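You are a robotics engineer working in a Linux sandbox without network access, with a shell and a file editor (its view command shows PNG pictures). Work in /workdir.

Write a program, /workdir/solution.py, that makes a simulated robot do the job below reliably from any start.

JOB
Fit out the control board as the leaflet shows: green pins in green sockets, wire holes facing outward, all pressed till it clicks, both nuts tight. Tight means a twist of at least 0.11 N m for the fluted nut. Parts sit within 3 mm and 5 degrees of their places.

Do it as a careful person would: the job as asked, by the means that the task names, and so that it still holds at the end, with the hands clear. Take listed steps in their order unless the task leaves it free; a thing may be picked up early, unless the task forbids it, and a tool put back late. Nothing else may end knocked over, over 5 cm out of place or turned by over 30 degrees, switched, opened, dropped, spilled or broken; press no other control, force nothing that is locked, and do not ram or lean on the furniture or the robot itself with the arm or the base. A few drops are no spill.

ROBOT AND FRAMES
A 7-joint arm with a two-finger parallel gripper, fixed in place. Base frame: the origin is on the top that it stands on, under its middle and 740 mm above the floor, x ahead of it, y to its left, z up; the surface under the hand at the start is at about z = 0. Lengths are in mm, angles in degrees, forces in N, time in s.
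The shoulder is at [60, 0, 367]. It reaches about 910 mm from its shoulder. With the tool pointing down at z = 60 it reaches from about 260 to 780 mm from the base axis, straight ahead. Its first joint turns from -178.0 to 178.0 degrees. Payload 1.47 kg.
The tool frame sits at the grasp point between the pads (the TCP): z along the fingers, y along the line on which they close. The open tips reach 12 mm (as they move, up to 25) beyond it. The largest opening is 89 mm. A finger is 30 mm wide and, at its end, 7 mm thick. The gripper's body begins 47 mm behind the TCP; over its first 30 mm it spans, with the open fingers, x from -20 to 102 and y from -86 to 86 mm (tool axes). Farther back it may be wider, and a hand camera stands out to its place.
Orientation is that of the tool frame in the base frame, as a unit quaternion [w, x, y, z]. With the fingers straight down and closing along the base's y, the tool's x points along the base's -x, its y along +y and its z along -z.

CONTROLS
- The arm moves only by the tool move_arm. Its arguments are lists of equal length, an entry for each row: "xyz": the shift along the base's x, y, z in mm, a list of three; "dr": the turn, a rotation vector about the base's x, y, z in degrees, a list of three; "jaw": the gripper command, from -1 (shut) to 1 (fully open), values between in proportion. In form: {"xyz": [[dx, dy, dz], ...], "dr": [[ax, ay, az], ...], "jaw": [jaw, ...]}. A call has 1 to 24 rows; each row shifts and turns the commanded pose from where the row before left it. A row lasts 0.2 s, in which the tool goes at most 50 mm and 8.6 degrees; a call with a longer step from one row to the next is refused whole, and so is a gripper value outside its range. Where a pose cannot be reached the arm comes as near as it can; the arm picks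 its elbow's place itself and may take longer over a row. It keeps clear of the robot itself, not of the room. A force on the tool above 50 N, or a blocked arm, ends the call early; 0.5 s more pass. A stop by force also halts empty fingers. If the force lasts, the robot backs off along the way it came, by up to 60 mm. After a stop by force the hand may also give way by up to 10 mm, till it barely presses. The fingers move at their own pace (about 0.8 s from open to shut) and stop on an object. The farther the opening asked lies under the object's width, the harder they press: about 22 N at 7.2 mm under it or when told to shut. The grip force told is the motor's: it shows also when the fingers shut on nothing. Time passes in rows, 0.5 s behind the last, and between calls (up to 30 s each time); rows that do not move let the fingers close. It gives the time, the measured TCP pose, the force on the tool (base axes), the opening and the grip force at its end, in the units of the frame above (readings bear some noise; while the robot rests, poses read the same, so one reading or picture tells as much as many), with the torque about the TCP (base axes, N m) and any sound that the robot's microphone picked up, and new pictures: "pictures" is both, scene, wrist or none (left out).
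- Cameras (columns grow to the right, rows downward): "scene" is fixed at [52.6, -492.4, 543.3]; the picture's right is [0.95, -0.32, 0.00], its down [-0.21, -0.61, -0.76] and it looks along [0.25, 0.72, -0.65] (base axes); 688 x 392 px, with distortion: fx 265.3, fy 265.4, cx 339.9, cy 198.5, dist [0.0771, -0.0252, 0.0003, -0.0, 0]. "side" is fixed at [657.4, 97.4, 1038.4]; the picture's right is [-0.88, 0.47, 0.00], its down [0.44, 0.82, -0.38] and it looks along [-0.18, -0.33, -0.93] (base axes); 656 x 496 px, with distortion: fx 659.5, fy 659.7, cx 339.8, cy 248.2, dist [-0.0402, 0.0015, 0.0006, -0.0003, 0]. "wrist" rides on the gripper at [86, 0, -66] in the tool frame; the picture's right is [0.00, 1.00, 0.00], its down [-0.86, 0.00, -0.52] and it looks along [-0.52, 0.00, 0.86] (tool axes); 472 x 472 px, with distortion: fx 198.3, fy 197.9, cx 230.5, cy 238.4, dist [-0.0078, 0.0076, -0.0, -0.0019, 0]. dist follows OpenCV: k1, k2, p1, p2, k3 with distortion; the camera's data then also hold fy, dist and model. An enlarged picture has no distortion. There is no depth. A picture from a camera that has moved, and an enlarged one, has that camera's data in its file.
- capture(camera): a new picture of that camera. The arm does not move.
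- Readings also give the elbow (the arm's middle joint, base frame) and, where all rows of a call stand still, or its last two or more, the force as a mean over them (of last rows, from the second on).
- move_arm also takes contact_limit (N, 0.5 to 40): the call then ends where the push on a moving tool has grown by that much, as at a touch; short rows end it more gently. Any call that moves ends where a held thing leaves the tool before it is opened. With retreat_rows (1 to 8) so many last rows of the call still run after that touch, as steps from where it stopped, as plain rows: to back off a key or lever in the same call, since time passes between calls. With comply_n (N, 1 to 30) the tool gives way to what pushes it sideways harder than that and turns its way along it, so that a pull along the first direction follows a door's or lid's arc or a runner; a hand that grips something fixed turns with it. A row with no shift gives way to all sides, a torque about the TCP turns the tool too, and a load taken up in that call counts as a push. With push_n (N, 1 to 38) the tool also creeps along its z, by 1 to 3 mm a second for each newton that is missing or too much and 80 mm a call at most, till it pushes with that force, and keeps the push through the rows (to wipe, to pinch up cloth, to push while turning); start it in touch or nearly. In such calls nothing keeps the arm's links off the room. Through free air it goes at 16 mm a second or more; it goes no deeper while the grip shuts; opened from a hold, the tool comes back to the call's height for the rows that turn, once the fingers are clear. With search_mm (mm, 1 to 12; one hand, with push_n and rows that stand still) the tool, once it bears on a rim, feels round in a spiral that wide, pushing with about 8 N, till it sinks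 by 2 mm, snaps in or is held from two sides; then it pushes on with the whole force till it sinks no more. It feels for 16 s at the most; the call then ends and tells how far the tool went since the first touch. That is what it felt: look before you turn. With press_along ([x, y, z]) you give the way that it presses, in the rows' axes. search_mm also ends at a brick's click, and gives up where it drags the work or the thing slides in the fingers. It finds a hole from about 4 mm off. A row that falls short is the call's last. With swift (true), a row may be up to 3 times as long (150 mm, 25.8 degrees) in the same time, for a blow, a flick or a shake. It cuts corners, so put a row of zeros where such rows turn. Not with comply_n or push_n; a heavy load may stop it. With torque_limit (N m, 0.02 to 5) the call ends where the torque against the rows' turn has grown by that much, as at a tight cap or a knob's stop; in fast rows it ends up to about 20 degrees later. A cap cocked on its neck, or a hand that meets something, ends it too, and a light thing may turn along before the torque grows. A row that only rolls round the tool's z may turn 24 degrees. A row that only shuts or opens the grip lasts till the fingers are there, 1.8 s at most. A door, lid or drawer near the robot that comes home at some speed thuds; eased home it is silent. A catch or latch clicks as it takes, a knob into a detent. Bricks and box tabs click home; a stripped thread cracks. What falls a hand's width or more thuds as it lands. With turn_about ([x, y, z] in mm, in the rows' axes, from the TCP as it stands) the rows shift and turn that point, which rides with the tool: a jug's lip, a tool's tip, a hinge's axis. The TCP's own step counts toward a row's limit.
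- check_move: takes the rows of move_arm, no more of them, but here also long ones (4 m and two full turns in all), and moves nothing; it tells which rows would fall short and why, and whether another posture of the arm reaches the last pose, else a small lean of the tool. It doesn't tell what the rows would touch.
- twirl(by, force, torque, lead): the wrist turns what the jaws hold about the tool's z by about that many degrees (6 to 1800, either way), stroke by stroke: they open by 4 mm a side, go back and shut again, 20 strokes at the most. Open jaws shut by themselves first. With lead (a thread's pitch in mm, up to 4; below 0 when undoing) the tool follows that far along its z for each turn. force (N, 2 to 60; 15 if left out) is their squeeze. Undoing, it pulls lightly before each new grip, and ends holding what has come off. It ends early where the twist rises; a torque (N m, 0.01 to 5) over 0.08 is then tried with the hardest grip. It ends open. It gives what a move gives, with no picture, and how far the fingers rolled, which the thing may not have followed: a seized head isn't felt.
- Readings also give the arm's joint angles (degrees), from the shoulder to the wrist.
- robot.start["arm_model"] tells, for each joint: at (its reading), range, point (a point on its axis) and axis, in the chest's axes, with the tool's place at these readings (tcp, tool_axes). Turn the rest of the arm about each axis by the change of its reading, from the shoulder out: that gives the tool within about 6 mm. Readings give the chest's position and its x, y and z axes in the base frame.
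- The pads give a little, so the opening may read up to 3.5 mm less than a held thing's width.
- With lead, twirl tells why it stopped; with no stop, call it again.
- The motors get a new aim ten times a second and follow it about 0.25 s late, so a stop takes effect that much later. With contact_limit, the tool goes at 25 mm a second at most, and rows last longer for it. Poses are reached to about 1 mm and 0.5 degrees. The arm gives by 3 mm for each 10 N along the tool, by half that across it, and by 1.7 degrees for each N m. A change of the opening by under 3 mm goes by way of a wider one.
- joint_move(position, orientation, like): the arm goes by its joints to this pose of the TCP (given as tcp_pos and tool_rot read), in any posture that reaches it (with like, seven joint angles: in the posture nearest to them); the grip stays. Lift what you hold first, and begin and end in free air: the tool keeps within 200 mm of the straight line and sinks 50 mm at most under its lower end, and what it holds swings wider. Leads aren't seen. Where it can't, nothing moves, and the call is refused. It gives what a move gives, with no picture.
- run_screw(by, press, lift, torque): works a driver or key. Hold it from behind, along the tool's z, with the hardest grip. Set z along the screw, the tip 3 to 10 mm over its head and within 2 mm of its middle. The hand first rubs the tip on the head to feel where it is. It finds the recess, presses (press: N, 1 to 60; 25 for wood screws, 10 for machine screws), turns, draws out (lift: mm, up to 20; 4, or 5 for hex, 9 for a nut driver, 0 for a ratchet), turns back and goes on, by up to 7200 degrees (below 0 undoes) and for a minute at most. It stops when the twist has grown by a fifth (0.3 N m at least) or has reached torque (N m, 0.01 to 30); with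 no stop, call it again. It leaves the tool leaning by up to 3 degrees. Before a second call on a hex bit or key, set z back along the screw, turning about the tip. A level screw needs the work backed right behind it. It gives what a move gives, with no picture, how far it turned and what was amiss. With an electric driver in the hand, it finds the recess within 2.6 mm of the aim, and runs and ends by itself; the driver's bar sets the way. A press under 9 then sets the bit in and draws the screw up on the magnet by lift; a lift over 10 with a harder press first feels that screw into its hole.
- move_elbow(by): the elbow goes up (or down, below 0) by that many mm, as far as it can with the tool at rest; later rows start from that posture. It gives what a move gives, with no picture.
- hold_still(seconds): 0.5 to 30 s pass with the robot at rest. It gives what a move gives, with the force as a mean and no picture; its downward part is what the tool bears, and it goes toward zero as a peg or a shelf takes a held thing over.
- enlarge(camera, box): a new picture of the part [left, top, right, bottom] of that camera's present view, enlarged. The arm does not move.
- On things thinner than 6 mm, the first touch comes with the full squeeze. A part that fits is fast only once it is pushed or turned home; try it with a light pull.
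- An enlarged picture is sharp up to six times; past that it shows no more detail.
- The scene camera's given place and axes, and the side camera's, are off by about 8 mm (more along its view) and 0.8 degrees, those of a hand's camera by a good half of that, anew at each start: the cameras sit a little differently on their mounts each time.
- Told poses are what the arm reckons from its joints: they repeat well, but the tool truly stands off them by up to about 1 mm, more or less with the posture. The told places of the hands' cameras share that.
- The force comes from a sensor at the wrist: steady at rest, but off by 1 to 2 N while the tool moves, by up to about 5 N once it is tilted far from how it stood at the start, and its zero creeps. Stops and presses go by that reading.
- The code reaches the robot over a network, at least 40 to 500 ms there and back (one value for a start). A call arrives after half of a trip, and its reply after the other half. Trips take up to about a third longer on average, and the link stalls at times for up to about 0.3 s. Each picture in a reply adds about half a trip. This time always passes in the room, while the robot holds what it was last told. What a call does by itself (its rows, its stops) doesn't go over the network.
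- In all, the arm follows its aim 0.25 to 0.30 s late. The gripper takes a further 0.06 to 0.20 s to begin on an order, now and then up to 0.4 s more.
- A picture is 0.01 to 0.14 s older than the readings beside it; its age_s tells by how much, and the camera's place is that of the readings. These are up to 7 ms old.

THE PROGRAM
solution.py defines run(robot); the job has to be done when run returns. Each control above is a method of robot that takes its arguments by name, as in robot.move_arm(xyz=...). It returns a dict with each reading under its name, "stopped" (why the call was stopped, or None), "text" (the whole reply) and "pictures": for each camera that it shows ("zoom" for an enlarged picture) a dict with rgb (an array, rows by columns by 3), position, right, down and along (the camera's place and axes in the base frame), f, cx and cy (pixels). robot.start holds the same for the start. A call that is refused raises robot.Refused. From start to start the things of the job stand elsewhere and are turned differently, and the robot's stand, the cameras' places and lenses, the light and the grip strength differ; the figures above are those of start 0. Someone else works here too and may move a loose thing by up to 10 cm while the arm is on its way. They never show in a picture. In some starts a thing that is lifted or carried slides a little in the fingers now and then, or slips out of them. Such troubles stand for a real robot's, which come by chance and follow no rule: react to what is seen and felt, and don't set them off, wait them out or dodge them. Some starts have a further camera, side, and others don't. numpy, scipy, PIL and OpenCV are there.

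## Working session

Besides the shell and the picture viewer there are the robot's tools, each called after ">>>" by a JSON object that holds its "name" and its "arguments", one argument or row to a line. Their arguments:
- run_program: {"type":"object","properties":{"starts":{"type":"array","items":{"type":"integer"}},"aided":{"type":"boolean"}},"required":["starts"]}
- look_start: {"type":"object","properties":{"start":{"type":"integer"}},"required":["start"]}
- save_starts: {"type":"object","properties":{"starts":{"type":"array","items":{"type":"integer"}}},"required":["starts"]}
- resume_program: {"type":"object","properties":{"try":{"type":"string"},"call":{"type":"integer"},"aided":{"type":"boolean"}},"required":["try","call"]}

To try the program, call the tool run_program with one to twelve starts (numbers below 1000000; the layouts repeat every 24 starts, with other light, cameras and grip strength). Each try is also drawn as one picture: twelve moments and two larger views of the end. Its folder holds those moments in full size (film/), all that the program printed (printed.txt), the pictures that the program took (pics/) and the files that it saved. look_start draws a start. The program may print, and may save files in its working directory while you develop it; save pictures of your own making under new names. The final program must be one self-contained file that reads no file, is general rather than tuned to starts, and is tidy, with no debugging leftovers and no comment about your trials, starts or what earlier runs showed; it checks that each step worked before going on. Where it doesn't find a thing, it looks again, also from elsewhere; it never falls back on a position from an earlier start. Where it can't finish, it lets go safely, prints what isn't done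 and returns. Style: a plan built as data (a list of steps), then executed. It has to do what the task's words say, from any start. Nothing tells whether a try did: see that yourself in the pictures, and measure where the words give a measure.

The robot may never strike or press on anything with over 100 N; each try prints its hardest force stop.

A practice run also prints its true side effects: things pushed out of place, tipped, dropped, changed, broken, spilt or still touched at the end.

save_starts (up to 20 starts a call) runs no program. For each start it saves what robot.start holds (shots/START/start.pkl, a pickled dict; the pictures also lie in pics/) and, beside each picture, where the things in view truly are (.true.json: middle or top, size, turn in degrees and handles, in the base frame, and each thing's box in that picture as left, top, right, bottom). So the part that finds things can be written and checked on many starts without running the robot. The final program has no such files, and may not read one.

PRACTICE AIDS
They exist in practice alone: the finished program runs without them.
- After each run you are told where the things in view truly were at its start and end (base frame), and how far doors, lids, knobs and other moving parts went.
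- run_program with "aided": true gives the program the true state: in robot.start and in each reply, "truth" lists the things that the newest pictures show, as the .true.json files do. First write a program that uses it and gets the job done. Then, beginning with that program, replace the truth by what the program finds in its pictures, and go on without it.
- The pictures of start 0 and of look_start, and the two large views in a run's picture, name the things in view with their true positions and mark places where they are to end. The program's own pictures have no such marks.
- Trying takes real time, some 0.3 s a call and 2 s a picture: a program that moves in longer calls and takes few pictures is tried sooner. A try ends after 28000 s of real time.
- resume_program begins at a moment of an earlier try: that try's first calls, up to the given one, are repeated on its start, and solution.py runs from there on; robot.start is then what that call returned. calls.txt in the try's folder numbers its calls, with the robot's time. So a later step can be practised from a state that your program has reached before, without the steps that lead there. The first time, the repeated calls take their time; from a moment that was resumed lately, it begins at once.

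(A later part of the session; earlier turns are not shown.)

```bash
cd /workdir && cat src/a_geom.py src/b_colour.py src/b_shape.py src/c_models.py
```

```text
"""Fits out the control board as its leaflet shows, guided by the hand camera.

Lengths are in mm, angles in degrees. A pose is a 4 x 4 matrix in the base frame.
"""
from collections import namedtuple
from copy import copy
from functools import cache
from itertools import product

import cv2
import numpy as np
from numpy.linalg import inv, norm
from scipy import ndimage
from scipy.optimize import least_squares
from scipy.spatial import ConvexHull, KDTree
from scipy.spatial.transform import Rotation

# ---------------------------------------------------------------- poses

UP = np.array([0.0, 0.0, 1.0])


def shift(x=0.0, y=0.0, z=0.0):
    pose = np.eye(4)
    pose[:3, 3] = x, y, z
    return pose


def turn(x=0.0, y=0.0, z=0.0):
    pose = np.eye(4)
    pose[:3, :3] = Rotation.from_rotvec([x, y, z], degrees=True).as_matrix()
    return pose


def motion(six):
    return shift(*six[:3]) @ turn(*six[3:])


def six_of(pose):
    return np.r_[pose[:3, 3], Rotation.from_matrix(pose[:3, :3]).as_rotvec(degrees=True)]


def apply(pose, points):
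    return np.asarray(points, float) @ pose[:3, :3].T + pose[:3, 3]


def turned_about(point, x=0.0, y=0.0, z=0.0):
    return shift(*point) @ turn(x, y, z) @ shift(*-np.asarray(point))


def heading(vector):
    return np.degrees(np.arctan2(vector[1], vector[0]))


def levelled(pose):
    return shift(*pose[:2, 3]) @ turn(z=heading(pose[:, 0]))


def angle_between(a, b):
    return np.degrees(np.arccos(np.clip(a @ b / norm(a) / norm(b), -1, 1)))


# ---------------------------------------------------------------- colours
# Each colour as it shows beside a bench top of BENCH, and how far its lightness, depth and hue vary.

BENCH = np.array([150.0, 131.0, 104.0])
COLOURS = {
    "bench": ((138, 119, 91), 0.30, 0.07, 0.03), "black": ((42, 39, 37), 0.50, 0.12, 0.06),
    "green": ((58, 112, 60), 0.42, 0.12, 0.13), "red": ((140, 36, 28), 0.55, 0.35, 0.13),
    "purple": ((52, 30, 72), 0.45, 0.30, 0.09), "orange": ((170, 92, 50), 0.38, 0.15, 0.06),
    "blue": ((55, 115, 175), 0.30, 0.12, 0.05), "pcb": ((41, 60, 95), 0.40, 0.22, 0.06),
    "white": ((170, 162, 156), 0.22, 0.05, 0.025), "metal": ((140, 135, 134), 0.45, 0.06, 0.025),
    "yellow": ((150, 116, 54), 0.42, 0.13, 0.04), "lime": ((105, 132, 62), 0.30, 0.10, 0.06),
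    "mint": ((105, 110, 96), 0.45, 0.06, 0.04),
}
COLOUR_NAMES = list(COLOURS)
COLOUR_MEANS = np.log([rgb / BENCH + 0.05 for rgb, *_ in COLOURS.values()])


def colour_evidence(image):
    """For each pixel and colour: from -1 (surely not that colour) to 1 (that, and not the bench)."""
    grey, logs, odds = np.ones(3) / np.sqrt(3), np.log(image), []
    for mean, (_, lightness, depth, hue) in zip(COLOUR_MEANS, COLOURS.values()):
        tint = (mean - mean.mean()) / norm(mean - mean.mean())
        scaled = (logs - mean) @ np.array([grey / np.sqrt(3) / lightness, tint / depth, np.cross(grey, tint) / hue]).T
        odds.append((1 + (scaled ** 2).sum(-1) / 6) ** -4.5 / (lightness * depth * hue))
    odds = np.stack(odds, -1)
    otherwise = 0.7 * odds[..., :1] + 0.3 * odds.mean(-1, keepdims=True) + 0.1
    return np.clip(np.log(odds / otherwise) / 3.5, -1, 1).astype(np.float32)


# ---------------------------------------------------------------- shapes

def thinned(points, spacing):
    return points[np.unique(np.rint(points / spacing), axis=0, return_index=True)[1]]


class Solid:
    """A convex piece of one colour, less an optional convex bore."""

    def __init__(self, colour, points, bore=None):
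        self.colour, self.points, self.bore = COLOUR_NAMES.index(colour), np.array(points, float), bore
        hull = ConvexHull(self.points)
        self.planes, self.volume = np.unique(hull.equations.round(5) + 0.0, axis=0), hull.volume
        on = (np.abs(self.points @ self.planes[:, :3].T + self.planes[:, 3]) < 2e-3).astype(int)
        self.edges = np.argwhere(np.triu(on @ on.T >= 2, 1))

    def span(self, origin, rays):
        """Depths at which the rays enter and leave, and the faces' normals there."""
        slope = rays @ self.planes[:, :3].T + 1e-12
        depth = -(self.planes[:, :3] @ origin + self.planes[:, 3]) / slope
        enter, leave = np.where(slope < 0, depth, -np.inf), np.where(slope > 0, depth, np.inf)
        return enter.max(1), leave.min(1), self.planes[enter.argmax(1), :3], self.planes[leave.argmin(1), :3]

    def hit(self, origin, rays):
        near, far, normal, _ = self.span(origin, rays)
        if self.bore:
            start, end, _, wall = self.bore.span(origin, rays)
            hollow = (start <= near + 0.05) & (near < end) & (start < end)
            near, normal = np.where(hollow, end + 0.02, near), np.where(hollow[:, None], -wall, normal)
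        return np.where((near < far) & (near > 0), near, np.inf), normal


class Body:
    """A rigid thing made of solids."""

    def __init__(self, solids):
        self.solids = solids
        pieces = solids + [s.bore for s in solids if s.bore]
        self.ends = np.concatenate([s.points[s.edges] for s in pieces])
        self.points = np.concatenate([s.points for s in solids])
        self.low, self.high = self.points.min(0), self.points.max(0)
        self.middle = (self.low + self.high) / 2
        self.radius = norm(self.points - self.middle, axis=1).max()
        self.centres = np.array([s.points.mean(0) for s in solids])
        self.radii = np.array([norm(s.points - c, axis=1).max() for s, c in zip(solids, self.centres)])
        self.outline = thinned(np.concatenate([np.linspace(a, b, int(norm(b - a) / 2) + 2) for a, b in self.ends]), 1.5)


def box(colour, x, y, width, length, bottom, top, bevel=0.0, bore=None):
    half = np.array([width, length, top - bottom]) / 2
    insets = bevel * (1 - np.eye(3)) if bevel else np.zeros((1, 3))
    corners = [sign * (half - inset) for sign in product((-1, 1), repeat=3) for inset in insets]
    return Solid(colour, np.array(corners) + [x, y, (bottom + top) / 2], bore)


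def disc(colour, x, y, diameter, bottom, top, sides=20, bore=None):
    around = (np.arange(sides) + 0.5) * 2 * np.pi / sides
    radius = diameter / (1 + np.cos(np.pi / sides))
    return Solid(colour, [(x + radius * np.cos(a), y + radius * np.sin(a), z) for z in (bottom, top) for a in around], bore)


def slab(colour, width, length, corner, bottom, top, bore=None):
    """A centred plate with rounded corners."""
    arc = np.radians([0, 30, 60, 90])
    outline = np.c_[width / 2 - corner * (1 - np.cos(arc)), length / 2 - corner * (1 - np.sin(arc))]
    return Solid(colour, [(sx * x, sy * y, z) for sx, sy, z in product((-1, 1), (-1, 1), (bottom, top)) for x, y in outline], bore)


# ---------------------------------------------------------------- the kit
# Each part has its origin in the middle of its underside and the board's axes when fitted:
# x from the IN socket toward the radio, y toward the power supply.

PCB_TOP, SOCKET_TOP, POCKET_TOP, STUD_TOP = 15.6, 24.1, 24.6, 61.0
DRIVER_SOCKETS = [(x, -9) for x in (-54, -27, 0, 27, 54)]
TERMINAL_SOCKETS = [(x, -60) for x in (-74, -44, -14)]
FUSE_SOCKETS = [(x, -60) for x in (14, 38)]
RADIO_SOCKET = (70, -60)
STUDS = [(-80, -9), (80, -9)]
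PIN_ROWS = (("green", -6.35), ("black", 6.35))


def board_body():
    solids = [slab("mint", 200, 180, 5, 0, 5.8), box("pcb", 0, -33, 183.6, 99.8, PCB_TOP - 1.6, PCB_TOP),
              box("mint", 0, 58.8, 169.2, 51.3, 5.8, 35.2), box("white", 0, 58.8, 169.2, 51.3, 35.2, 35.7)]
    for x, y in DRIVER_SOCKETS + [RADIO_SOCKET]:
        solids.append(box("white", x, y, 22.6, 26.6, PCB_TOP, PCB_TOP + 0.02))
        solids += [box(colour, x + row, y, 4.95, 22.5, PCB_TOP, SOCKET_TOP) for colour, row in PIN_ROWS]
    for colour, (x, y) in zip(("green", "green", "orange"), TERMINAL_SOCKETS):
        solids.append(box(colour, x, y, 15.6, 11.6, PCB_TOP, POCKET_TOP, bore=box(colour, x, y, 11.3, 7.3, PCB_TOP, POCKET_TOP)))
    solids += [box("black", x, y, 6.6, 20.5, PCB_TOP, POCKET_TOP) for x, y in FUSE_SOCKETS]
    solids += [box("black", x, -39, width, 8, PCB_TOP, 16.9) for x, width in ((-60, 12), (-30, 8), (2, 14), (55, 10))]
    solids += [disc("white", x, 11, 5.9, 20.9, 21.4, 12) for x in (-40.5, -13.5, 13.5, 40.5)]
    solids += [disc("metal", x, y, 5, PCB_TOP, STUD_TOP, 8) for x, y in STUDS]
    solids += [disc("black", -23.05 + 6.63 * i, 45 + 10.4 * j, 4.7, 35.7, 35.72, 8) for i in range(16) for j in range(4)]
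    return Body(solids)


def pin_headers():
    solids = []
    for colour, row in PIN_ROWS:
        solids += [box(colour, row, 0, 3.9, 20.2, 6.1, 8.6), box(colour, row, 0, 3.2, 20.4, 10.2, 10.26)]
        solids += [box("yellow", row, 2.54 * (k - 3.5), 0.8, 0.8, 0, 6.1) for k in range(8)]
    return solids


def driver_body(colour):
    fins = [box(colour, 2.65 * k, 0, 0.95, 13.9, 12.3, 22) for k in (-1.5, -0.5, 0.5, 1.5)]
    return Body([box(colour, 0, 0, 16.7, 20.4, 8.6, 10.2), box(colour, 0, 0, 8.9, 13.9, 10.2, 12.3)] + fins + pin_headers())


def radio_body():
    aerial = [box("yellow", 0, y, 8, 0.75, 10.2, 10.25) for y in (6.3, 8.3, 10.3)]
    return Body([box("white", 0, 0, 16.6, 24.9, 8.6, 10.2), box("metal", 0, -3.3, 9, 15.1, 10.2, 13.4)] + aerial + pin_headers())


def terminal_body(colour):
    screws = [disc("metal", x, 1.5, 3.65, 23, 23.2, 12) for x in (-3.8, 3.8)]
    holes = [box("black", x, -5.95, 4.5, 0.2, 12, 18) for x in (-3.8, 3.8)]
    return Body([box(colour, 0, 0, 15.4, 11.9, 8, 23, bevel=0.6), box(colour, 0, 0, 10.4, 6.4, 0, 8)] + screws + holes)


def fuse_body(colour):
    return Body([box(colour, 0, 0, 5, 18.8, 6.7, 19, bevel=0.45)] + [box("metal", 0, y, 0.7, 5.3, 0, 6.7) for y in (-4.7, 4.7)])


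def spacer_body():
    return Body([disc("yellow", 0, 0, 14, 0, 31.6, 24, bore=disc("yellow", 0, 0, 5.5, 0, 31.6, 16))])


def nut_body():
    flutes = [disc("black", 8.76 * np.cos(a), 8.76 * np.sin(a), 4, 0, 11, 10) for a in np.radians(np.arange(0, 360, 36))]
    ring = disc("yellow", 0, 0, 8.5, 11, 11.05, 16, bore=disc("yellow", 0, 0, 5.1, 11, 11.05, 16))
    return Body([disc("black", 0, 0, 19, 0, 11), ring] + flutes)


def fan_body():
    return Body([slab("black", 40, 40, 3, 0, 10), disc("yellow", 0, 0, 18.5, 10, 10.1, 24)])


def bracket_body():
    solids = [slab("lime", 45.8, 45.8, 1, 0, 8, bore=disc("lime", 0, 0, 31.9, 0, 8, 24))]
    for side in (-1, 1):
        solids.append(box("lime", side * 54.5, 0, 69, 17.9, 0, 8, bore=disc("lime", side * 80, 0, 5.7, 0, 8, 12)))
        for other in (-1, 1):
            solids += [box("lime", side * 17.55, other * 21.55, 10.7, 2.7, 8, 13), box("lime", side * 21.55, other * 17.55, 2.7, 10.7, 8, 13)]
    return Body(solids)


# ---------------------------------------------------------------- the hand

FULL_OPENING = 89.0
TOOL_DOWN = turn(y=180)


def tip_reach(opening):
    """How far the fingertips stand out beyond the TCP."""
    return np.sqrt(55.0 ** 2 - (opening / 2 - 9.4) ** 2) - 30.0


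def fingers_body(opening):
    def plate(width, corner, inner, outer, short):
        arc = np.radians(np.linspace(0, 90, 5))
        end = tip_reach(opening) - short
        outline = [(width / 2 - corner * (1 - np.cos(a)), end - corner * (1 - np.sin(a))) for a in arc] + [(width / 2, end - 38)]
        return [Solid("black", [(sx * x, side * (opening / 2 + y), z) for sx in (-1, 1) for y in (inner, outer) for x, z in outline])
                for side in (-1, 1)]

    return Body(plate(30, 3, 0, 2, 1.4) + plate(32, 4, 2, 6.95, 0) + plate(16.3, 7, 6.95, 13.7, 7.8))


def hand_boxes(width, opening):
    """Boxes (low and high corner, tool frame) round the hand while its fingers go from an opening to a width."""
    tip, inner, outer = tip_reach(width), width / 2 + 1.2, opening / 2
    halves = [(13.2, inner, outer + 7, -14, tip), (14.8, inner, outer + 7, -14, tip - 1.2), (16, inner, outer + 7, -26, tip - 2.8),
              (8.2, inner, outer + 13.7, -26, tip - 7.8), (12, inner, outer + 20, -45, -10), (12, 0, outer + 36, -50, -24)]
    boxes = [[(-x, min(side * a, side * b), back), (x, max(side * a, side * b), front)]
             for x, a, b, back, front in halves for side in (-1, 1)]
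    knuckle = 62 + 0.3 * opening
    boxes += [[(-12, -knuckle, -82), (12, knuckle, -38)], [(-29, -55, -85), (29, 55, -44)], [(-41, -56, -250), (41, 56, -80)],
              [(72, -17, -104), (113, 17, -60)], [(30, -13, -132), (100, 13, -82)], [(-60, -28, -126), (-30, 28, -79)]]
    return np.array(boxes, float)
```

```bash
cd /workdir && cat src/d_vision.py src/d_find.py src/e_arm.py
```

```text
# ---------------------------------------------------------------- pictures

class View:
    """A picture with its pinhole camera; colours are relative to the bench top."""

    def __init__(self, picture, camera, bench):
        self.camera, self.f, self.centre = camera, picture["f"], np.array([picture["cx"], picture["cy"]])
        self.image = cv2.GaussianBlur(picture["rgb"].astype(np.float32), (0, 0), 0.7) / bench.astype(np.float32) + 0.05
        self.size, self.bench = np.array(self.image.shape[1::-1]), bench

    def moved(self, change):
        view = copy(self)
        view.camera = self.camera @ change
        return view

    def project(self, points):
        local = apply(inv(self.camera), points)
        return self.f * local[..., :2] / np.maximum(local[..., 2:], 1.0) + self.centre

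    def rays(self, pixels):
        return np.c_[(pixels - self.centre) / self.f, np.ones(len(pixels))] @ self.camera[:3, :3].T

    def on_level(self, pixels, height):
        rays = self.rays(pixels)
        return self.camera[:3, 3] + rays * (height - self.camera[2, 3]) / np.minimum(rays[:, 2:], -1e-3)

    def depth(self, points):
        return apply(inv(self.camera), points)[..., 2]

    def shows(self, pixels, margin=2):
        return ((pixels >= margin) & (pixels <= self.size - 1 - margin)).all(-1)

    def lookup(self, mask, pixels):
        columns, rows = np.moveaxis(np.clip(np.rint(pixels), 0, self.size - 1).astype(int), -1, 0)
        return mask[rows, columns]

    def sample(self, pixels, blur=0.0):
        pixels = pixels.astype(np.float32)
        image = cv2.GaussianBlur(self.image, (0, 0), blur) if blur > 0.6 else self.image
        return cv2.remap(image, pixels[..., 0], pixels[..., 1], cv2.INTER_LINEAR, borderMode=cv2.BORDER_REPLICATE)


def cast(scene, view, pixels):
    """Depth, colour, normal and index of what a scene of (body, pose) shows at the pixels."""
    count = len(pixels)
    depth, colour, normal, index = np.full(count, np.inf), np.zeros(count, int), np.tile(UP, (count, 1)), np.full(count, -1)
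    world = view.rays(pixels)
    for k, (body, pose) in enumerate(scene):
        origin, rays = apply(inv(pose), view.camera[:3, 3]), world @ pose[:3, :3]
        offsets = body.centres - origin
        near = (offsets @ rays.T / norm(rays, axis=1)) ** 2 > ((offsets ** 2).sum(1) - body.radii ** 2)[:, None]
        for solid, mask in zip(body.solids, near):
            which = np.flatnonzero(mask)
            if len(which):
                reach, facing = solid.hit(origin, rays[which])
                front = reach < depth[which]
                which = which[front]
                depth[which], colour[which], index[which] = reach[front], solid.colour, k
                normal[which] = facing[front] @ pose[:3, :3].T
    return depth, colour, normal, index


Edges = namedtuple("Edges", "segment part points pixels normals contrast")
SHADE_BLIND = np.eye(3) - 0.6 / 3


def visible_edges(body, pose, others, view, step=4.0):
    """Points along the body's visible edges, and the change of colour expected across each."""
    ends = view.project(apply(pose, body.ends))
    along = ends[:, 1] - ends[:, 0]
    length = norm(along, axis=1)
    counts = np.where(length > 1.5, np.clip(np.round(length / step), 1, 200), 0).astype(int)
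    segment = np.repeat(np.arange(len(counts)), counts)
    part = (np.arange(len(segment)) - (np.cumsum(counts) - counts)[segment] + 0.5) / counts[segment]
    points = body.ends[segment, 0] + part[:, None] * (body.ends[segment, 1] - body.ends[segment, 0])
    pixels = view.project(apply(pose, points))
    normals = along[segment] @ [[0, 1], [-1, 0]] / length[segment, None]
    edges = [a[view.shows(pixels, 4)] for a in (segment, part, points, pixels, normals)]
    points, pixels, normals = edges[2:]
    probes = np.concatenate([pixels + k * normals for k in (0, -0.4, 0.4, -2.0, 2.0)])
    depth, colour, facing, _ = [a.reshape(5, len(pixels), *a.shape[1:]) for a in cast([(body, pose)] + others, view, probes)]
    bent = (facing[1] * facing[2]).sum(1) < 0.5
    keep = (depth[0] > view.depth(apply(pose, points)) - 0.3) & ((colour[1] != colour[2]) | bent)
    keep &= (colour[3] == colour[1]) & (colour[4] == colour[2])
    keep &= ((facing[3] * facing[1]).sum(1) > 0.5) & ((facing[4] * facing[2]).sum(1) > 0.5) | (colour[1] != colour[2])
    contrast = (COLOUR_MEANS[colour[2]] - COLOUR_MEANS[colour[1]]) @ SHADE_BLIND
    return Edges(*[a[keep] for a in edges], contrast[keep])


def edge_response(view, edges, reach):
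    """How much each place on the edges' normals looks like the expected edge."""
    offsets = np.arange(-reach - 3, reach + 4)
    line = edges.pixels[:, None] + offsets[:, None] * edges.normals[:, None]
    tangent = (edges.normals @ [[0, 1], [-1, 0]])[:, None]
    profile = sum(view.sample(line + k * tangent) for k in (-1.2, 0, 1.2)) / 3
    change = (profile[:, 4:-2] - profile[:, 2:-4]) / ((profile[:, 6:] + profile[:, :-6] + profile[:, 3:-3]) / 3) @ SHADE_BLIND
    size = norm(edges.contrast, axis=1)
    aligned = (change * edges.contrast[:, None]).sum(2) / np.maximum(size, 1e-6)[:, None]
    return np.maximum(np.where(size[:, None] > 0.25, aligned, 0.7 * norm(change, axis=2)), 0)


def edge_peaks(response, expected, spread):
    """The offset and the weight of the best peak near the expected offset on each line."""
    reach = response.shape[1] // 2
    left, mid, right = response[:, :-2], response[:, 1:-1], response[:, 2:]
    place = np.arange(1 - reach, reach) + 0.5 * (left - right) / np.minimum(left - 2 * mid + right, -1e-6)
    strength = np.where((mid >= left) & (mid > right), mid ** 2 / (mid ** 2 + 0.07 ** 2), 0)
    best = (strength * np.sqrt(mid) * np.exp(-0.5 * ((place - expected[:, None]) / spread) ** 2)).argmax(1)
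    rows = np.arange(len(best))
    return np.clip(place[rows, best], -reach, reach), strength[rows, best]


def coarse_change(response, slope, leeway):
    """The motion that lays most edges on peaks, tried out along the ways that show most in the picture."""
    reach, rows = response.shape[1] // 2, np.arange(len(response))[:, None]
    strength = cv2.GaussianBlur((response / (response + 0.15)).astype(np.float32), (2 * reach + 1, 1), reach / 12)
    strength = np.pad(strength - strength.mean(1, keepdims=True), ((0, 0), (1, 1)))
    _, sizes, ways = np.linalg.svd(slope * leeway, full_matrices=False)
    spans = np.minimum(2.0, 0.6 * reach * np.sqrt(len(slope)) / np.maximum(sizes, 1e-9))
    change, grid = np.zeros(6), np.linspace(-1, 1, 21)
    for pair, part in (([0, 1], 1.0), ([2, 3], 0.6), ([0, 1], 0.5), ([2, 3], 0.3)):
        trials = change + np.array(list(product(grid, grid))) @ (part * spans[pair, None] * ways[pair] * leeway)
        offsets = np.clip(np.rint(slope @ trials.T).astype(int) + reach + 1, 0, 2 * reach + 2)
        change = trials[(strength[rows, offsets].mean(0) - 0.005 * ((trials / leeway) ** 2).sum(1)).argmax()]
    return change


Fit = namedtuple("Fit", "pose quality information")


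def fit_pose(body, pose, view, leeway, others=(), reaches=(12, 6, 4), axes=None):
    """Moves a body till its edges lie on the picture's.

    leeway: how far it may shift along and turn about the given axes (the base's if left out).
    """
    frame = np.eye(4)
    frame[:3, :3] = np.eye(3) if axes is None else axes[:3, :3]
    frame[:3, 3] = apply(pose, body.middle)
    local, moved, prior = inv(frame) @ pose, np.zeros(6), np.diag(np.array(leeway, float) ** -2)
    for reach in reaches:
        pose = frame @ motion(moved) @ local
        edges = visible_edges(body, pose, list(others), view)
        if len(edges.points) < 12:
            return Fit(pose, 0.0, np.zeros((6, 6)))
        response = edge_response(view, edges, reach)
        nudged = [view.project(apply(frame @ motion(moved + 0.01 * unit) @ local, edges.points)) for unit in np.eye(6)]
        slope = np.stack([((p - edges.pixels) * edges.normals).sum(1) / 0.01 for p in nudged], 1)
        change = coarse_change(response, slope, np.array(leeway, float)) if reach > 5 else np.zeros(6)
        for spread in np.geomspace(max(3.0, reach / 3), max(1.5, reach / 6), 6):
            found, strength = edge_peaks(response, slope @ change, spread)
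            weight = strength / (1 + (2.5 * (found - slope @ change) / spread) ** 2) ** 2
            information = 0.15 * (slope.T * weight) @ slope
            change = np.linalg.solve(information + prior, 0.15 * (slope.T * weight) @ found - prior @ moved)
        moved = moved + change
    tolerance = max(1.0, 0.22 * view.f / view.depth(frame[:3, 3]))
    quality = np.mean(strength * np.exp(-0.5 * ((found - slope @ change) / tolerance) ** 2))
    return Fit(frame @ motion(moved) @ local, quality, information)


def agreement(body, pose, view, others=()):
    """How well the picture's colours bear out the body at this pose, and over what area in mm²."""
    corners = view.project(apply(pose, body.points))
    low, high = np.maximum(corners.min(0), 0), np.minimum(corners.max(0), view.size - 1)
    if (high - low < 4).any():
        return -1.0, 0.0
    step = (high - low).max() / 64
    pixels = np.mgrid[low[0]:high[0]:step, low[1]:high[1]:step].reshape(2, -1).T
    depth, colour, _, index = cast([(body, pose)] + list(others), view, pixels)
    own = index == 0
    if own.sum() < 20:
        return -1.0, 0.0
    evidence = colour_evidence(view.sample(pixels[None, own])[0])
    return evidence[np.arange(own.sum()), colour[own]].mean(), ((step * depth[own] / view.f) ** 2).sum()


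def slide_by_colour(body, poses, view, within):
    """Slides each pose over the bench to where the colours suit it best; the best come first."""
    middle = apply(poses[0], body.middle)
    scale = view.f / view.depth(middle)
    cells, spare = 20, int(np.ceil(within / body.radius * 18))
    step, centre = body.radius * scale / 18, view.project(middle)
    wide = centre + step * np.mgrid[-cells - spare:cells + spare + 1, -cells - spare:cells + spare + 1].T
    evidence = colour_evidence(view.sample(wide, step / 2)) * view.shows(wide, 0)[..., None]
    window = wide[spare:-spare, spare:-spare].reshape(-1, 2)
    ranked = []
    for pose in poses:
        _, colour, _, index = cast([(body, pose)], view, window)
        score = np.zeros((2 * spare + 1,) * 2, np.float32)
        for k in np.unique(colour[index == 0]):
            stencil = (colour == k).astype(np.float32).reshape(2 * cells + 1, -1)
            score += cv2.matchTemplate(np.ascontiguousarray(evidence[..., k]), stencil, cv2.TM_CCORR)
        _, best, _, place = cv2.minMaxLoc(score)
        ends = view.on_level(centre + step * np.array([[spare, spare], place]) - step * spare, middle[2])
        ranked.append((best, shift(*(ends[1] - ends[0])) @ pose))
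    return [pose for _, pose in sorted(ranked, key=lambda entry: -entry[0])]


class Sighting(namedtuple("Sighting", "pose quality agreement area")):
    """A fitted pose, with how well the edges and the colours bear it out."""

    def merit(self):
        return self.quality + 0.3 * self.agreement

    def is_convincing(self):
        return self.merit() > 0.6 and self.agreement > 0.12


def sight(body, pose, view, leeway, others=(), slack=2.5, axes=None):
    """Fits a body whose edges are expected within so many mm, and rates the result."""
    reach = int(np.clip(slack * view.f / view.depth(apply(pose, body.middle)), 5, 60))
    reaches = [r for r in (reach, reach // 2, reach // 4) if r > 4] + [4]
    fit = fit_pose(body, pose, view, leeway, others, reaches, axes)
    return Sighting(fit.pose, fit.quality, *agreement(body, fit.pose, view, others))


def search(body, rests, view, near, within, others=(), sag=0.5):
    """Finds a body that lies in one of its resting poses, turned any way, near a place on the bench."""
    spot = np.r_[near[:2], 0]
    trials = [shift(*spot) @ turn(z=yaw) @ rest for rest in rests for yaw in range(0, 360, 15)]
    leads = []
    for pose in slide_by_colour(body, trials, view, within):
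        if len(leads) < 2 + len(rests) and all(norm(six_of(inv(lead) @ pose)[3:]) > 25 for lead in leads):
            leads.append(pose)
    sightings = []
    for lead in leads:
        finer = [turned_about(apply(lead, body.middle), z=angle) @ lead for angle in (-9, -6, -3, 0, 3, 6, 9)]
        pose = slide_by_colour(body, finer, view, body.radius / 6)[0]
        sightings.append(sight(body, pose, view, [5, 5, sag, 0.5, 0.5, 8], others, body.radius / 25 + 1.5))
    return max(sightings, key=lambda s: max(s.agreement, 0) * s.area * (0.3 + s.quality))


Marks = namedtuple("Marks", "points normals")


def edge_marks(body, pose, view, fingers, tool):
    """Those edges of a held body that show clearly and well away from the fingers, in the tool's frame."""
    edges = visible_edges(body, pose, [(fingers, tool)], view)
    found, strength = edge_peaks(edge_response(view, edges, 6), np.zeros(len(edges.points)), 3.0)
    pixels, depth = edges.pixels + found[:, None] * edges.normals, view.depth(apply(pose, edges.points))
    clear = np.all([cast([(body, pose), (fingers, tool)], view, pixels + [aside, 0])[3] != 1 for aside in (-7, 7)], axis=0)
    points = apply(inv(tool), view.camera[:3, 3] + view.rays(pixels) * depth[:, None])
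    return Marks(points[clear & (strength > 0.5)], edges.normals[clear & (strength > 0.5)])


def slide_of(marks, view, tool):
    """The motion between the pads that lays the marks best on the picture's edges, and how much better than none."""
    middle, logs = marks.points.mean(0), np.log(view.image) @ SHADE_BLIND.astype(np.float32)
    ray = (middle - apply(inv(tool), view.camera[:3, 3])) * [1, 0, 1]
    ways = np.array([np.cross(ray, [0, 1, 0]), ray]) / norm(ray)

    def merits(image, pitch, shifts):
        pixels = view.project(apply(tool, apply(turned_about(middle, y=pitch), marks.points) + (shifts @ ways)[:, None]))
        sides = [cv2.remap(image, (pixels + k * marks.normals).astype(np.float32), None, cv2.INTER_LINEAR, borderMode=cv2.BORDER_REPLICATE)
                 for k in (-6, -2, 2, 6)]
        steps = norm(np.diff(sides, axis=0), axis=-1)
        peaks = np.maximum(steps[1] - 0.25 * (steps[0] + steps[2]), 0)
        return (peaks / (peaks + 0.08)).mean(1) - 0.006 * norm(shifts * [1, 2], axis=1) - 0.002 * abs(pitch)

    best = np.zeros(3)
    for blur, strides, counts in ((2.0, [0.3, 1.5, 2.0], [24, 4, 14]), (1.0, [0.08, 0.3, 0.5], [6, 6, 5])):
        image = cv2.GaussianBlur(logs, (0, 0), blur)
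        across, along, pitches = [at + stride * np.arange(-count, count + 1) for at, stride, count in zip(best, strides, counts)]
        shifts = np.array(list(product(across, along)))
        table = np.array([merits(image, pitch, shifts) for pitch in pitches])
        row, column = np.unravel_index(table.argmax(), table.shape)
        best = np.r_[shifts[column], pitches[row]]
    return shift(*best[:2] @ ways) @ turned_about(middle, y=best[2]), table.max() - merits(image, 0, np.zeros((1, 2)))[0]


# ---------------------------------------------------------------- the arm

def pose_of_reading(reading):
    w, x, y, z = reading["tool_rot"]
    pose = shift(*reading["tcp_pos"])
    pose[:3, :3] = Rotation.from_quat([x, y, z, w]).as_matrix()
    return pose


def pose_of_camera(picture):
    pose = shift(*picture["position"])
    pose[:3, :3] = Rotation.from_matrix(np.c_[picture["right"], picture["down"], picture["along"]]).as_matrix()
    return pose


def jaw_for(opening):
    return float(np.clip(2 * opening / FULL_OPENING - 1, -1, 1))


class Kinematics:
    """The arm's joints, after the model that the robot gives of itself."""

    def __init__(self, start):
        model, chest = start["arm_model"], np.array(start["chest position"])
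        self.at, self.range = np.array(model["at"]), np.array(model["range"])
        self.points, self.axes = np.array(model["point"]) + chest, np.array(model["axis"])
        self.tool = shift(*(model["tcp"] + chest))
        self.tool[:3, :3] = Rotation.from_matrix(np.transpose(model["tool_axes"])).as_matrix()
        self.foot = self.points[0] * [1, 1, 0]

    def forward(self, joints):
        """The tool's pose, and a point on each joint's axis and its direction."""
        turns = Rotation.from_rotvec(self.axes * (joints - self.at)[:, None], degrees=True).as_matrix()
        pose, points, axes = np.eye(4), [], []
        for rotation, point, axis in zip(turns, self.points, self.axes):
            points.append(apply(pose, point))
            axes.append(pose[:3, :3] @ axis)
            pose[:3, 3] += pose[:3, :3] @ (point - rotation @ point)
            pose[:3, :3] = pose[:3, :3] @ rotation
        return pose @ self.tool, np.array(points), np.array(axes)

    def refine(self, goal, joints, margin=6.0):
        """Joint angles near the given ones that put the tool at the goal, or None."""
        low, high = self.range[:, 0] + margin, self.range[:, 1] - margin
        low[3] = 14.0
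        for _ in range(40):
            pose, points, axes = self.forward(joints)
            error = np.r_[goal[:3, 3] - pose[:3, 3], 4 * six_of(goal @ inv(pose))[3:]]
            if norm(error) < 0.3:
                return joints
            slope = np.r_[np.radians(np.cross(axes, pose[:3, 3] - points)).T, 4 * axes.T]
            for _ in range(2):
                change = slope.T @ np.linalg.solve(slope @ slope.T + 0.02 * np.eye(6), error)
                slope = slope * ~((joints <= low) & (change < 0) | (joints >= high) & (change > 0))
            joints = np.clip(joints + change * min(1, 25 / max(np.abs(change).max(), 1e-9)), low, high)
        return None

    def solve(self, goal):
        """An elbow-up posture for the goal, or None."""
        wrist = apply(goal, [0, 0, -247]) - self.foot
        if norm(wrist - self.points[0] * UP) > 730:
            return None
        swing = heading(wrist)
        bend = np.interp(norm(wrist[:2]), [200, 500, 720], [160, 120, 50])
        for roll, pitch in ((0, 45), (0, -45), (80, 45), (-80, 45)):
            joints = np.array([swing, (150 - bend) * 0.6 + 10, 0, bend, roll, pitch, 0.0])
            local = inv(self.forward(joints)[0]) @ goal
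            joints[6] = np.clip(heading(local[:2, 0] + [local[1, 1], -local[0, 1]]), -165, 165)
            joints = self.refine(goal, joints)
            if joints is not None and abs(joints[2]) < 70 and joints[5] > -35:
                return joints
        return None


class Trouble(Exception):
    """Something went wrong in a step; it may be tried again."""


class Arm:
    """The arm and its gripper, with their latest readings."""

    def __init__(self, robot):
        self.robot, self.kinematics = robot, Kinematics(robot.start)
        self.jaw, self.clicked = jaw_for(robot.start["gripper_width"]), False
        self.note(robot.start)

    def note(self, reading):
        self.reading, self.pose, self.opening = reading, pose_of_reading(reading), reading["gripper_width"]
        self.joints = np.array(reading["joint angles"])
        self.clicked |= any(sound in reading.get("heard", "") for sound in ("snap", "click"))
        return reading

    def rows(self, shifts, turns, **options):
        return self.note(self.robot.move_arm(xyz=np.array(shifts, float).tolist(), dr=np.array(turns, float).tolist(),
                                             jaw=[self.jaw] * len(shifts), **options))

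    def wait(self, count=1, **options):
        return self.rows(np.zeros((count, 3)), np.zeros((count, 3)), **options)

    def grip(self, opening):
        self.jaw = jaw_for(opening)
        self.wait()

    def follow(self, poses, **options):
        """Goes through the poses, one in each row; tells why it was stopped, if it was."""
        steps = [np.r_[b[:3, 3] - a[:3, 3], six_of(b @ inv(a))[3:]] for a, b in zip([self.pose] + poses, poses)]
        for done in range(0, len(steps), 23):
            rows = np.array(steps[done:done + 23] + [np.zeros(6)])
            if self.rows(rows[:, :3], rows[:, 3:], **options)["stopped"]:
                return self.reading["stopped"]
        return None

    def move(self, goal, pace=30.0, **options):
        """Goes straight to the goal at so many mm a row; tells why it was stopped, if it was."""
        way, spin = goal[:3, 3] - self.pose[:3, 3], six_of(goal @ inv(self.pose))[3:]
        parts = np.linspace(0, 1, int(max(norm(way) / pace, norm(spin) / 6)) + 2)[1:]
        return self.follow([shift(*part * way) @ turned_about(self.pose[:3, 3], *part * spin) @ self.pose for part in parts], **options)

    def twirl(self, angle, torque, lead):
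        """Turns what is between the fingers, and leaves them open; True if the twist rose to the torque."""
        stopped = self.note(self.robot.twirl(by=angle, force=15, torque=torque, lead=lead))["stopped"]
        self.jaw = jaw_for(self.opening)
        if stopped and "torque asked for" not in stopped:
            raise Trouble(f"the turning was stopped: {stopped}")
        return bool(stopped)

    def swing(self, joints, goal):
        """Goes by the joints, or else leads the tool along the way that it would take by them."""
        x, y, z, w = Rotation.from_matrix(goal[:3, :3]).as_quat()
        try:
            self.note(self.robot.joint_move(position=goal[:3, 3].tolist(), orientation=[w, x, y, z], like=joints.tolist()))
            stopped = self.reading["stopped"] or self.wait()["stopped"]
        except self.robot.Refused:
            postures = np.linspace(self.joints, joints, int(np.abs(joints - self.joints).sum() / 6) + 3)[1:]
            stopped = self.follow([self.kinematics.forward(posture)[0] for posture in postures])
        if stopped or norm((goal - self.pose)[:3, 3]) > 10:
            raise Trouble(f"the arm did not get there: {stopped}")
```

```bash
cd /workdir && cat src/f_eye.py src/g_kinds.py src/h_room.py
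```

```text
# ---------------------------------------------------------------- the hand camera

BOARD = board_body()


class Eye:
    """The hand camera, with the error of its mount as far as that has been measured."""

    def __init__(self, robot, arm):
        self.robot, self.arm, self.lens = robot, arm, robot.start["pictures"]["wrist"]
        self.mount, self.error, self.bench = inv(arm.pose) @ pose_of_camera(self.lens), np.eye(4), BENCH
        self.width = len(self.lens["rgb"])

    def camera(self, tool):
        return tool @ self.mount @ self.error

    def enlarge(self, centre, half):
        half = np.clip(half, self.width / 12, self.width / 2 - 1)
        centre = np.clip(centre, half, self.width - half)
        reply = self.robot.enlarge(camera="wrist", box=np.r_[centre - half, centre + half].tolist())
        picture = reply["pictures"]["zoom"]
        self.arm.pose = pose_of_camera(picture) @ inv(self.mount)
        return View(picture, pose_of_camera(picture) @ self.error, self.bench)

    def whole_view(self):
        return self.enlarge(np.full(2, self.width / 2), self.width)

    def hand_mask(self, view):
        mask = np.zeros(view.size[::-1], np.uint8)
        for low, high in hand_boxes(self.arm.opening - 4, self.arm.opening + 4)[:-4]:
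            corners = view.project(apply(self.arm.pose, list(product(*zip(low, high)))))
            cv2.fillConvexPoly(mask, cv2.convexHull(corners.astype(np.int32)), 1)
        return cv2.dilate(mask, np.ones((15, 15))) > 0

    def look(self, point, radius):
        """An enlarged picture of what lies within a radius of a point."""
        x, y, depth = apply(inv(self.camera(self.arm.pose)), point)
        scale = self.lens["f"] / max(depth, 20.0)
        return self.enlarge(np.array([self.lens["cx"] + scale * x, self.lens["cy"] + scale * y]), scale * radius)


def solve_mount(sightings, board):
    """The camera's error and the board's pose that best explain sightings of the board and of the fingers.

    A sighting holds the camera as told, the camera as used, the body, its fit, and its pose if that is known.
    """
    def misfits(unknowns):
        terms = [unknowns / [6, 6, 8, 0.6, 0.6, 0.6, 30, 30, 0.7, 0.1, 0.1, 10]]
        for told, used, body, fit, known in sightings:
            due = used @ inv(told @ motion(unknowns[:6])) @ (board @ motion(unknowns[6:]) if known is None else known)
            misfit = np.r_[apply(due, body.middle) - apply(fit.pose, body.middle), six_of(due @ inv(fit.pose))[3:]]
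            play = np.repeat([0.35, 0.08] if known is None else [0.15, 0.2], 3)
            spread = inv(fit.information + 1e-6 * np.eye(6)) + np.diag(play ** 2)
            terms.append(np.linalg.solve(np.linalg.cholesky(spread), misfit))
        return np.concatenate(terms)

    best = least_squares(misfits, np.zeros(12), loss="soft_l1").x
    return motion(best[:6]), board @ motion(best[6:])


# ---------------------------------------------------------------- kinds of part, and how they can be held

BENCH_TOP = 0.5
FINGER_PLAY = 7.0
SIDE_STEPS = np.arange(-20.0, 21.0)

# Two opposite faces: the turn of their normal from the part's y, their distance and their extent,
# the slope of the normal, and the steps in which the hand's pitch about it is tried.
Pinch = namedtuple("Pinch", "angle width breadth bottom top slope stride", defaults=[0, 15])
# The deepest useful pose of the tool in the part's frame, the face's square millimetres in the tool's
# x and z, and the room that the part itself leaves the hand.
Grip = namedtuple("Grip", "tool width boxes face room")


def room_ahead(tool, boxes, points, floor, steps=SIDE_STEPS, behind=0.0):
    """How far the hand may go along its z (below 0: must draw back), for each step along its x.

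    points: x, y, z and the margin to keep from each. behind: so much of the way there must be free too.
    """
    up = tool[2, :3]
    height = (np.where(up > 0, boxes[:, 0], boxes[:, 1]) @ up).min() + tool[2, 3] - floor
    room = (height + steps * up[0]) / max(-up[2], 0.05)
    local = np.c_[apply(inv(tool), points[:, :3]), points[:, 3]]
    x, y, z, margin = local[(np.abs(local[:, :3] - [25, 0, -160]) < [130, 115, 205]).all(1)].T
    for low, high in boxes:
        near = (y + margin > low[1]) & (y - margin < high[1]) & (z + margin > low[2] - behind) & (z - margin < high[2])
        if near.any():
            inside = np.abs(x[near, None] - steps - (low[0] + high[0]) / 2) < (high[0] - low[0]) / 2 + margin[near, None]
            room = np.minimum(room, np.where(inside, (z - margin - high[2])[near, None], np.inf).min(0))
    return room


def with_margin(points, margin):
    return np.c_[points, np.full(len(points), margin)]


def grips_at(body, pinch):
    across, along = np.arange(0.5 - pinch.breadth / 2, pinch.breadth / 2), np.arange(pinch.top - 0.5, pinch.bottom, -1)
    frame = shift(z=along.mean()) @ turn(z=pinch.angle) @ turn(x=pinch.slope)
    face = apply(frame, [(x, 0, z) for x in across for z in along - along.mean()])
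    boxes, grips = hand_boxes(pinch.width, pinch.width + FINGER_PLAY), []
    for pitch in range(-180, 180, pinch.stride):
        tool = frame @ turn(y=pitch) @ TOOL_DOWN
        depths = apply(inv(tool), face)[:, 2]
        tool = tool @ shift(z=min(depths.max() + 4, depths.min() + 18) - tip_reach(pinch.width))
        room = room_ahead(tool, boxes, with_margin(body.outline, 0.7), -1e6)
        grips.append(Grip(tool, pinch.width, boxes, apply(inv(tool), face)[:, ::2], np.minimum(room, 0)))
    return grips


def resting_poses(body, symmetries):
    """The different ways in which a body can lie on the bench, the most upright first."""
    weight = np.average(body.centres, axis=0, weights=[solid.volume for solid in body.solids])
    planes = np.unique(ConvexHull(body.points).equations.round(4) + 0.0, axis=0)
    normals, heights = planes[:, :3], -(planes[:, :3] @ weight + planes[:, 3])
    nudged = [normals @ turn(*nudge)[:3, :3] for nudge in np.r_[6 * np.eye(3), -6 * np.eye(3)]]
    steady = np.all([(tilted @ normals.T / heights).argmax(1) == np.arange(len(planes)) for tilted in nudged], axis=0)
    downs = []
    for down in sorted(normals[steady], key=lambda n: (n[2], -abs(n[0]))):
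        if all(angle_between(down, alike[:3, :3] @ other) > 17 for other in downs for alike in symmetries):
            downs.append(down)
    poses = []
    for down in downs:
        pose = turn(y=180 - angle_between(down, UP)) @ turn(z=-heading(down))
        poses.append(shift(*-apply(pose, weight)[:2], BENCH_TOP - apply(pose, body.points)[:, 2].min()) @ pose)
    return poses


class Kind:
    """A kind of part.

    folds: how often a turn repeats it. lean: how far the hand may lean when fitting it. firm: the mm² that
    the pads should hold then. perches: it is too flat to be taken firmly from the bench, and is first laid on a terminal block.
    """

    def __init__(self, name, body, colours, pinches, folds=1, lean=30, two_ended=False, firm=26, perches=False):
        self.name, self.body, self.colours, self.lean = name, body, [COLOUR_NAMES.index(c) for c in colours], lean
        self.firm, self.perches = firm, perches
        self.symmetries = [turn(z=360 * k / folds) for k in range(folds)]
        angles = sorted({(360 * k // folds + half) % 360 for k in range(folds) for half in (0, 180)})
        self.grips = [g for pinch in pinches for a in angles for g in grips_at(body, pinch._replace(angle=pinch.angle + a))]
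        if two_ended:
            self.symmetries += [alike @ turned_about(body.middle, y=180) for alike in self.symmetries]
        self.rests = resting_poses(body, self.symmetries)

    def grips_like(self, key):
        return {k for k, grip in enumerate(self.grips) if np.trace(grip.tool[:3, :3].T @ self.grips[key].tool[:3, :3]) > 2.9}


DRIVER_PINCHES = [Pinch(0, 13.9, 9, 10.2, 22), Pinch(90, 8.9, 14, 10.2, 22), Pinch(0, 20.4, 16, 8.2, 10.2), Pinch(90, 16.7, 20, 8.2, 10.2)]
TERMINAL_PINCHES = [Pinch(0, 11.9, 14, 8.5, 22.5), Pinch(90, 15.4, 11, 8.5, 22.5)]
FUSE_PINCHES = [Pinch(0, 18.8, 5, 7, 19, stride=10), Pinch(0, 19, 5, 5, 14, slope=90)] + [Pinch(0, 25, 5, 6, 13, slope=a) for a in (-48, 48)]
AXIS_DRIVER = Kind("axis driver", driver_body("purple"), ["purple"], DRIVER_PINCHES)
EXTRUDER_DRIVER = Kind("extruder driver", driver_body("red"), ["red"], DRIVER_PINCHES)
GREEN_TERMINAL = Kind("green terminal block", terminal_body("green"), ["green"], TERMINAL_PINCHES)
ORANGE_TERMINAL = Kind("orange terminal block", terminal_body("orange"), ["orange"], TERMINAL_PINCHES)
BLUE_FUSE = Kind("blue fuse", fuse_body("blue"), ["blue"], FUSE_PINCHES, folds=2, firm=40, perches=True)
RED_FUSE = Kind("red fuse", fuse_body("red"), ["red"], FUSE_PINCHES, folds=2, firm=40, perches=True)
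RADIO = Kind("radio module", radio_body(), ["white", "metal"], [Pinch(0, 24.9, 16, 8.2, 10.2), Pinch(90, 16.6, 20, 7.2, 10.2)])
SPACER = Kind("spacer", spacer_body(), ["yellow"], [Pinch(0, 14, 5, 0, 31.6)], folds=12, two_ended=True)
BRACKET = Kind("fan bracket", bracket_body(), ["lime"], [Pinch(0, 45.8, 20, 0, 8)], folds=2, lean=15)
NUT = Kind("fluted nut", nut_body(), ["black"], [Pinch(0, 20.7, 6, 0, 11)], folds=10, lean=0)
FAN = Kind("fan", fan_body(), ["black", "yellow"], [Pinch(0, 40, 20, 0, 10)], folds=4, lean=15)


# ---------------------------------------------------------------- what stands on the bench, and ways past it

LIFT, DRAW_BACK = 20.0, 70.0
LEAST_AREA = 11


def is_within(body, pose, points, margin):
    local = apply(inv(pose), points)
    return ((local > body.low - margin) & (local < body.high + margin)).all(1)


class Thing:
    """A loose part, its pose, and the grips that have failed on it as it lies."""

    def __init__(self, kind, pose):
        self.kind, self.pose, self.barred = kind, pose, frozenset()

    def middle(self):
        return apply(self.pose, self.kind.body.middle)


class Room:
    """All that is known to take up space: the board, the parts, tall furniture and low clutter."""

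    def __init__(self, kinematics):
        self.kinematics, self.board, self.loose, self.fitted = kinematics, None, [], []
        self.clutter, self.bare = np.zeros((0, 3)), np.zeros((0, 3))
        self.set_tall(np.zeros((0, 3)))

    def set_tall(self, points):
        column = [apply(turn(z=a), [55, 0, z]) + self.kinematics.foot for a in range(0, 360, 20) for z in range(120, 440, 20)]
        self.tall = np.r_[points, column]
        self.tall_tree = KDTree(self.tall)

    def is_on_board(self, thing):
        return is_within(BOARD, self.board, [thing.middle() * [1, 1, 0]], 3)[0]

    def move_board(self, pose):
        for thing in filter(self.is_on_board, self.loose):
            thing.pose = pose @ inv(self.board) @ thing.pose
        self.board = pose

    def board_scene(self):
        return [] if self.board is None else [(BOARD, self.board)] + [(kind.body, self.board @ seat) for kind, seat in self.fitted]

    def scene(self, without=None):
        return self.board_scene() + [(thing.kind.body, thing.pose) for thing in self.loose if thing is not without]

    def obstacles(self, without=None):
        fixed = [with_margin(apply(pose, body.outline), 0.8) for body, pose in self.board_scene()]
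        loose = [with_margin(apply(t.pose, t.kind.body.outline), 2.5) for t in self.loose if t is not without]
        return np.concatenate(fixed + loose + [with_margin(self.clutter, 1.5), with_margin(self.tall, 11)])

    def spare_spots(self, without=None):
        """A few roomy places within easy reach, where a part can be set down."""
        reach = norm((self.bare - self.kinematics.foot)[:, :2], axis=1)
        places = self.bare[(reach > 380) & (reach < 590)]
        if not len(places):
            return []
        space = KDTree(self.obstacles(without)[:, :2]).query(places[:, :2])[0]
        merit = np.minimum(space, 90) - 0.05 * norm(places - self.board[:3, 3], axis=1)
        spots = []
        for k in np.argsort(-merit):
            if space[k] > 35 and len(spots) < 3 and all(norm(places[k] - spot) > 70 for spot in spots):
                spots.append(places[k] * [1, 1, 0])
        return spots

    def arm_is_clear(self, joints):
        points = self.kinematics.forward(joints)[1]
        links = np.concatenate([np.linspace(points[a], points[b], 8) for a, b in ((3, 4), (5, 6))])
        return links[:, 2].min() > 75 and self.tall_tree.query(links)[0].min() > 68

    def posture(self, *tools):
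        """Joint angles for the last pose, if the arm reaches all of them in turn and stays clear."""
        joints = None
        for tool in tools:
            joints = self.kinematics.solve(tool) if joints is None else self.kinematics.refine(tool, joints)
            if joints is None or not self.arm_is_clear(joints):
                return None
        return joints

    def way_is_clear(self, start, end, boxes, points, extra):
        """Whether hand and arm stay clear while the joints turn evenly; midway by an extra margin."""
        ends = np.array([self.kinematics.forward(joints)[0][:3, 3] for joints in (start, end)])
        for joints in np.linspace(start, end, int(np.abs(end - start).max() / 3) + 3)[1:-1]:
            tool = self.kinematics.forward(joints)[0]
            margin = min(extra, 0.2 * norm(ends - tool[:3, 3], axis=1).min()) - 0.5
            if room_ahead(tool, boxes, points + [0, 0, 0, margin], 15, np.zeros(1))[0] < 0 or not self.arm_is_clear(joints):
                return False
        return True


def hover_over(tool):
    return shift(z=LIFT) @ tool @ shift(z=-DRAW_BACK)


class Stand:
    """A pose that a part has or is to have, with the cost of each grip that is possible there."""

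    def __init__(self, kind, pose, floor, lean, points, foot, onward=None):
        self.kind, self.pose, self.floor, self.onward, self.rooms = kind, pose, floor, onward, {}
        self.points = points[norm(points[:, :3] - pose[:3, 3], axis=1) < 420]
        tools = pose @ np.array([grip.tool for grip in kind.grips])
        leans = np.degrees(np.arccos(np.clip(-tools[:, 2, 2], -1, 1)))
        outward = (pose[:3, 3] - foot)[:2] / norm((pose[:3, 3] - foot)[:2])
        costs = 0.6 * (leans / 30) ** 2 + 0.15 * (1 + tools[:, :2, 1] @ [outward[1], -outward[0]])
        self.costs = {k: costs[k] for k in np.flatnonzero((leans < lean + 4) & (np.abs(tools[:, 2, 1]) < 0.3))}

    def room(self, k):
        if k not in self.rooms:
            grip = self.kind.grips[k]
            self.rooms[k] = room_ahead(self.pose @ grip.tool, grip.boxes, self.points, self.floor + 0.6, behind=DRAW_BACK)
        return self.rooms[k]


# Carrying a part from where it is to a goal: the tool's pose in the part's frame, and the area held.
Carry = namedtuple("Carry", "cost key tool width area goal")


def firmest_hold(grip, room):
    """The step along x and the depth at which the pads hold most of the face, and that area."""
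    pad_end = np.maximum(room, -40) + tip_reach(grip.width) - 1.4
    inside = np.minimum(15 - np.abs(grip.face[:, :1] - SIDE_STEPS), pad_end - grip.face[:, 1:])
    areas = np.clip(inside + 0.5, 0, 1).sum(0)
    best = (areas * (1 - 0.004 * np.abs(SIDE_STEPS))).argmax()
    return grip.tool @ shift(SIDE_STEPS[best], 0, room[best]), areas[best]


class Planner:
    """Chooses how to take a part to its seat with the pads on so many mm²: in one go, or setting it down on the way."""

    def __init__(self, room, thing, seat, firm):
        self.room, self.kind, self.barred, self.firm = room, thing.kind, thing.barred, firm
        self.points, self.spots, self.stages = room.obstacles(thing), room.spare_spots(thing), {}
        self.start = self.stand(thing.pose)
        self.seats = [self.stand(room.board @ seat @ alike, self.kind.lean) for alike in self.kind.symmetries]

    def stand(self, pose, lean=70, onward=None):
        floor = min(apply(pose, self.kind.body.points)[:, 2].min(), self.room.board[2, 3] + PCB_TOP)
        return Stand(self.kind, pose, floor, lean, self.points, self.room.kinematics.foot, onward)

    def best_carry(self, start, goals, least):
        pairs = sorted((cost + goal.costs[k], n, k) for n, goal in enumerate(goals) for k, cost in start.costs.items() if k in goal.costs)
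        best, limit, hopeless = None, np.inf, set(self.barred if start is self.start else ())
        for cost, n, k in pairs:
            grip, goal = self.kind.grips[k], goals[n]
            if cost + 25 / len(grip.face) >= limit or k in hopeless:
                continue
            room = np.minimum(grip.room, start.room(k))
            if firmest_hold(grip, room)[1] < least:
                hopeless.add(k)
                continue
            tool, area = firmest_hold(grip, np.minimum(room, goal.room(k)))
            if area < least or cost + 25 / area >= limit:
                continue
            if not self.reaches(start.pose @ tool):
                hopeless.add(k)
            elif self.reaches(goal.pose @ tool) and (goal.onward is None or goal.onward(goal)):
                best = Carry(cost + 25 / area, k, tool, grip.width, area, goal)
                limit = best.cost - 0.1
        return best

    def reaches(self, tool):
        return self.room.posture(shift(z=-3) @ tool, hover_over(tool)) is not None

    def stage(self, level):
        """Stands on the terminal blocks (level 0), or at the spare spots in one way of lying each.

        Each tells whether the part gets on from there by way of lower levels.
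        """
        if level not in self.stages:
            perches = [self.room.board @ seat @ shift(z=kind.body.high[2] - BENCH_TOP) for kind, seat in self.room.fitted
                       if self.kind.perches and kind in (GREEN_TERMINAL, ORANGE_TERMINAL)]
            places = [shift(*spot) for spot in self.spots] if level else perches
            onward = cache(lambda stand: self.next_carry(stand, level) is not None)
            self.stages[level] = [self.stand(place @ turn(z=yaw) @ self.kind.rests[max(level - 1, 0)], onward=onward)
                                  for place in places for yaw in range(0, 360, 30 if level else 90)]
        return self.stages[level]

    def next_carry(self, start, levels):
        carry = self.best_carry(start, self.seats, self.firm)
        for level in range(levels):
            carry = carry or self.best_carry(start, self.stage(level), LEAST_AREA)
        return carry

    def first_carry(self):
        down = self.start.pose[2, :3]
        gaps = [min(angle_between(down, alike[:3, :3] @ rest[2, :3]) for alike in self.kind.symmetries) for rest in self.kind.rests]
        return self.next_carry(self.start, int(np.argmin(gaps)) + 2)
```

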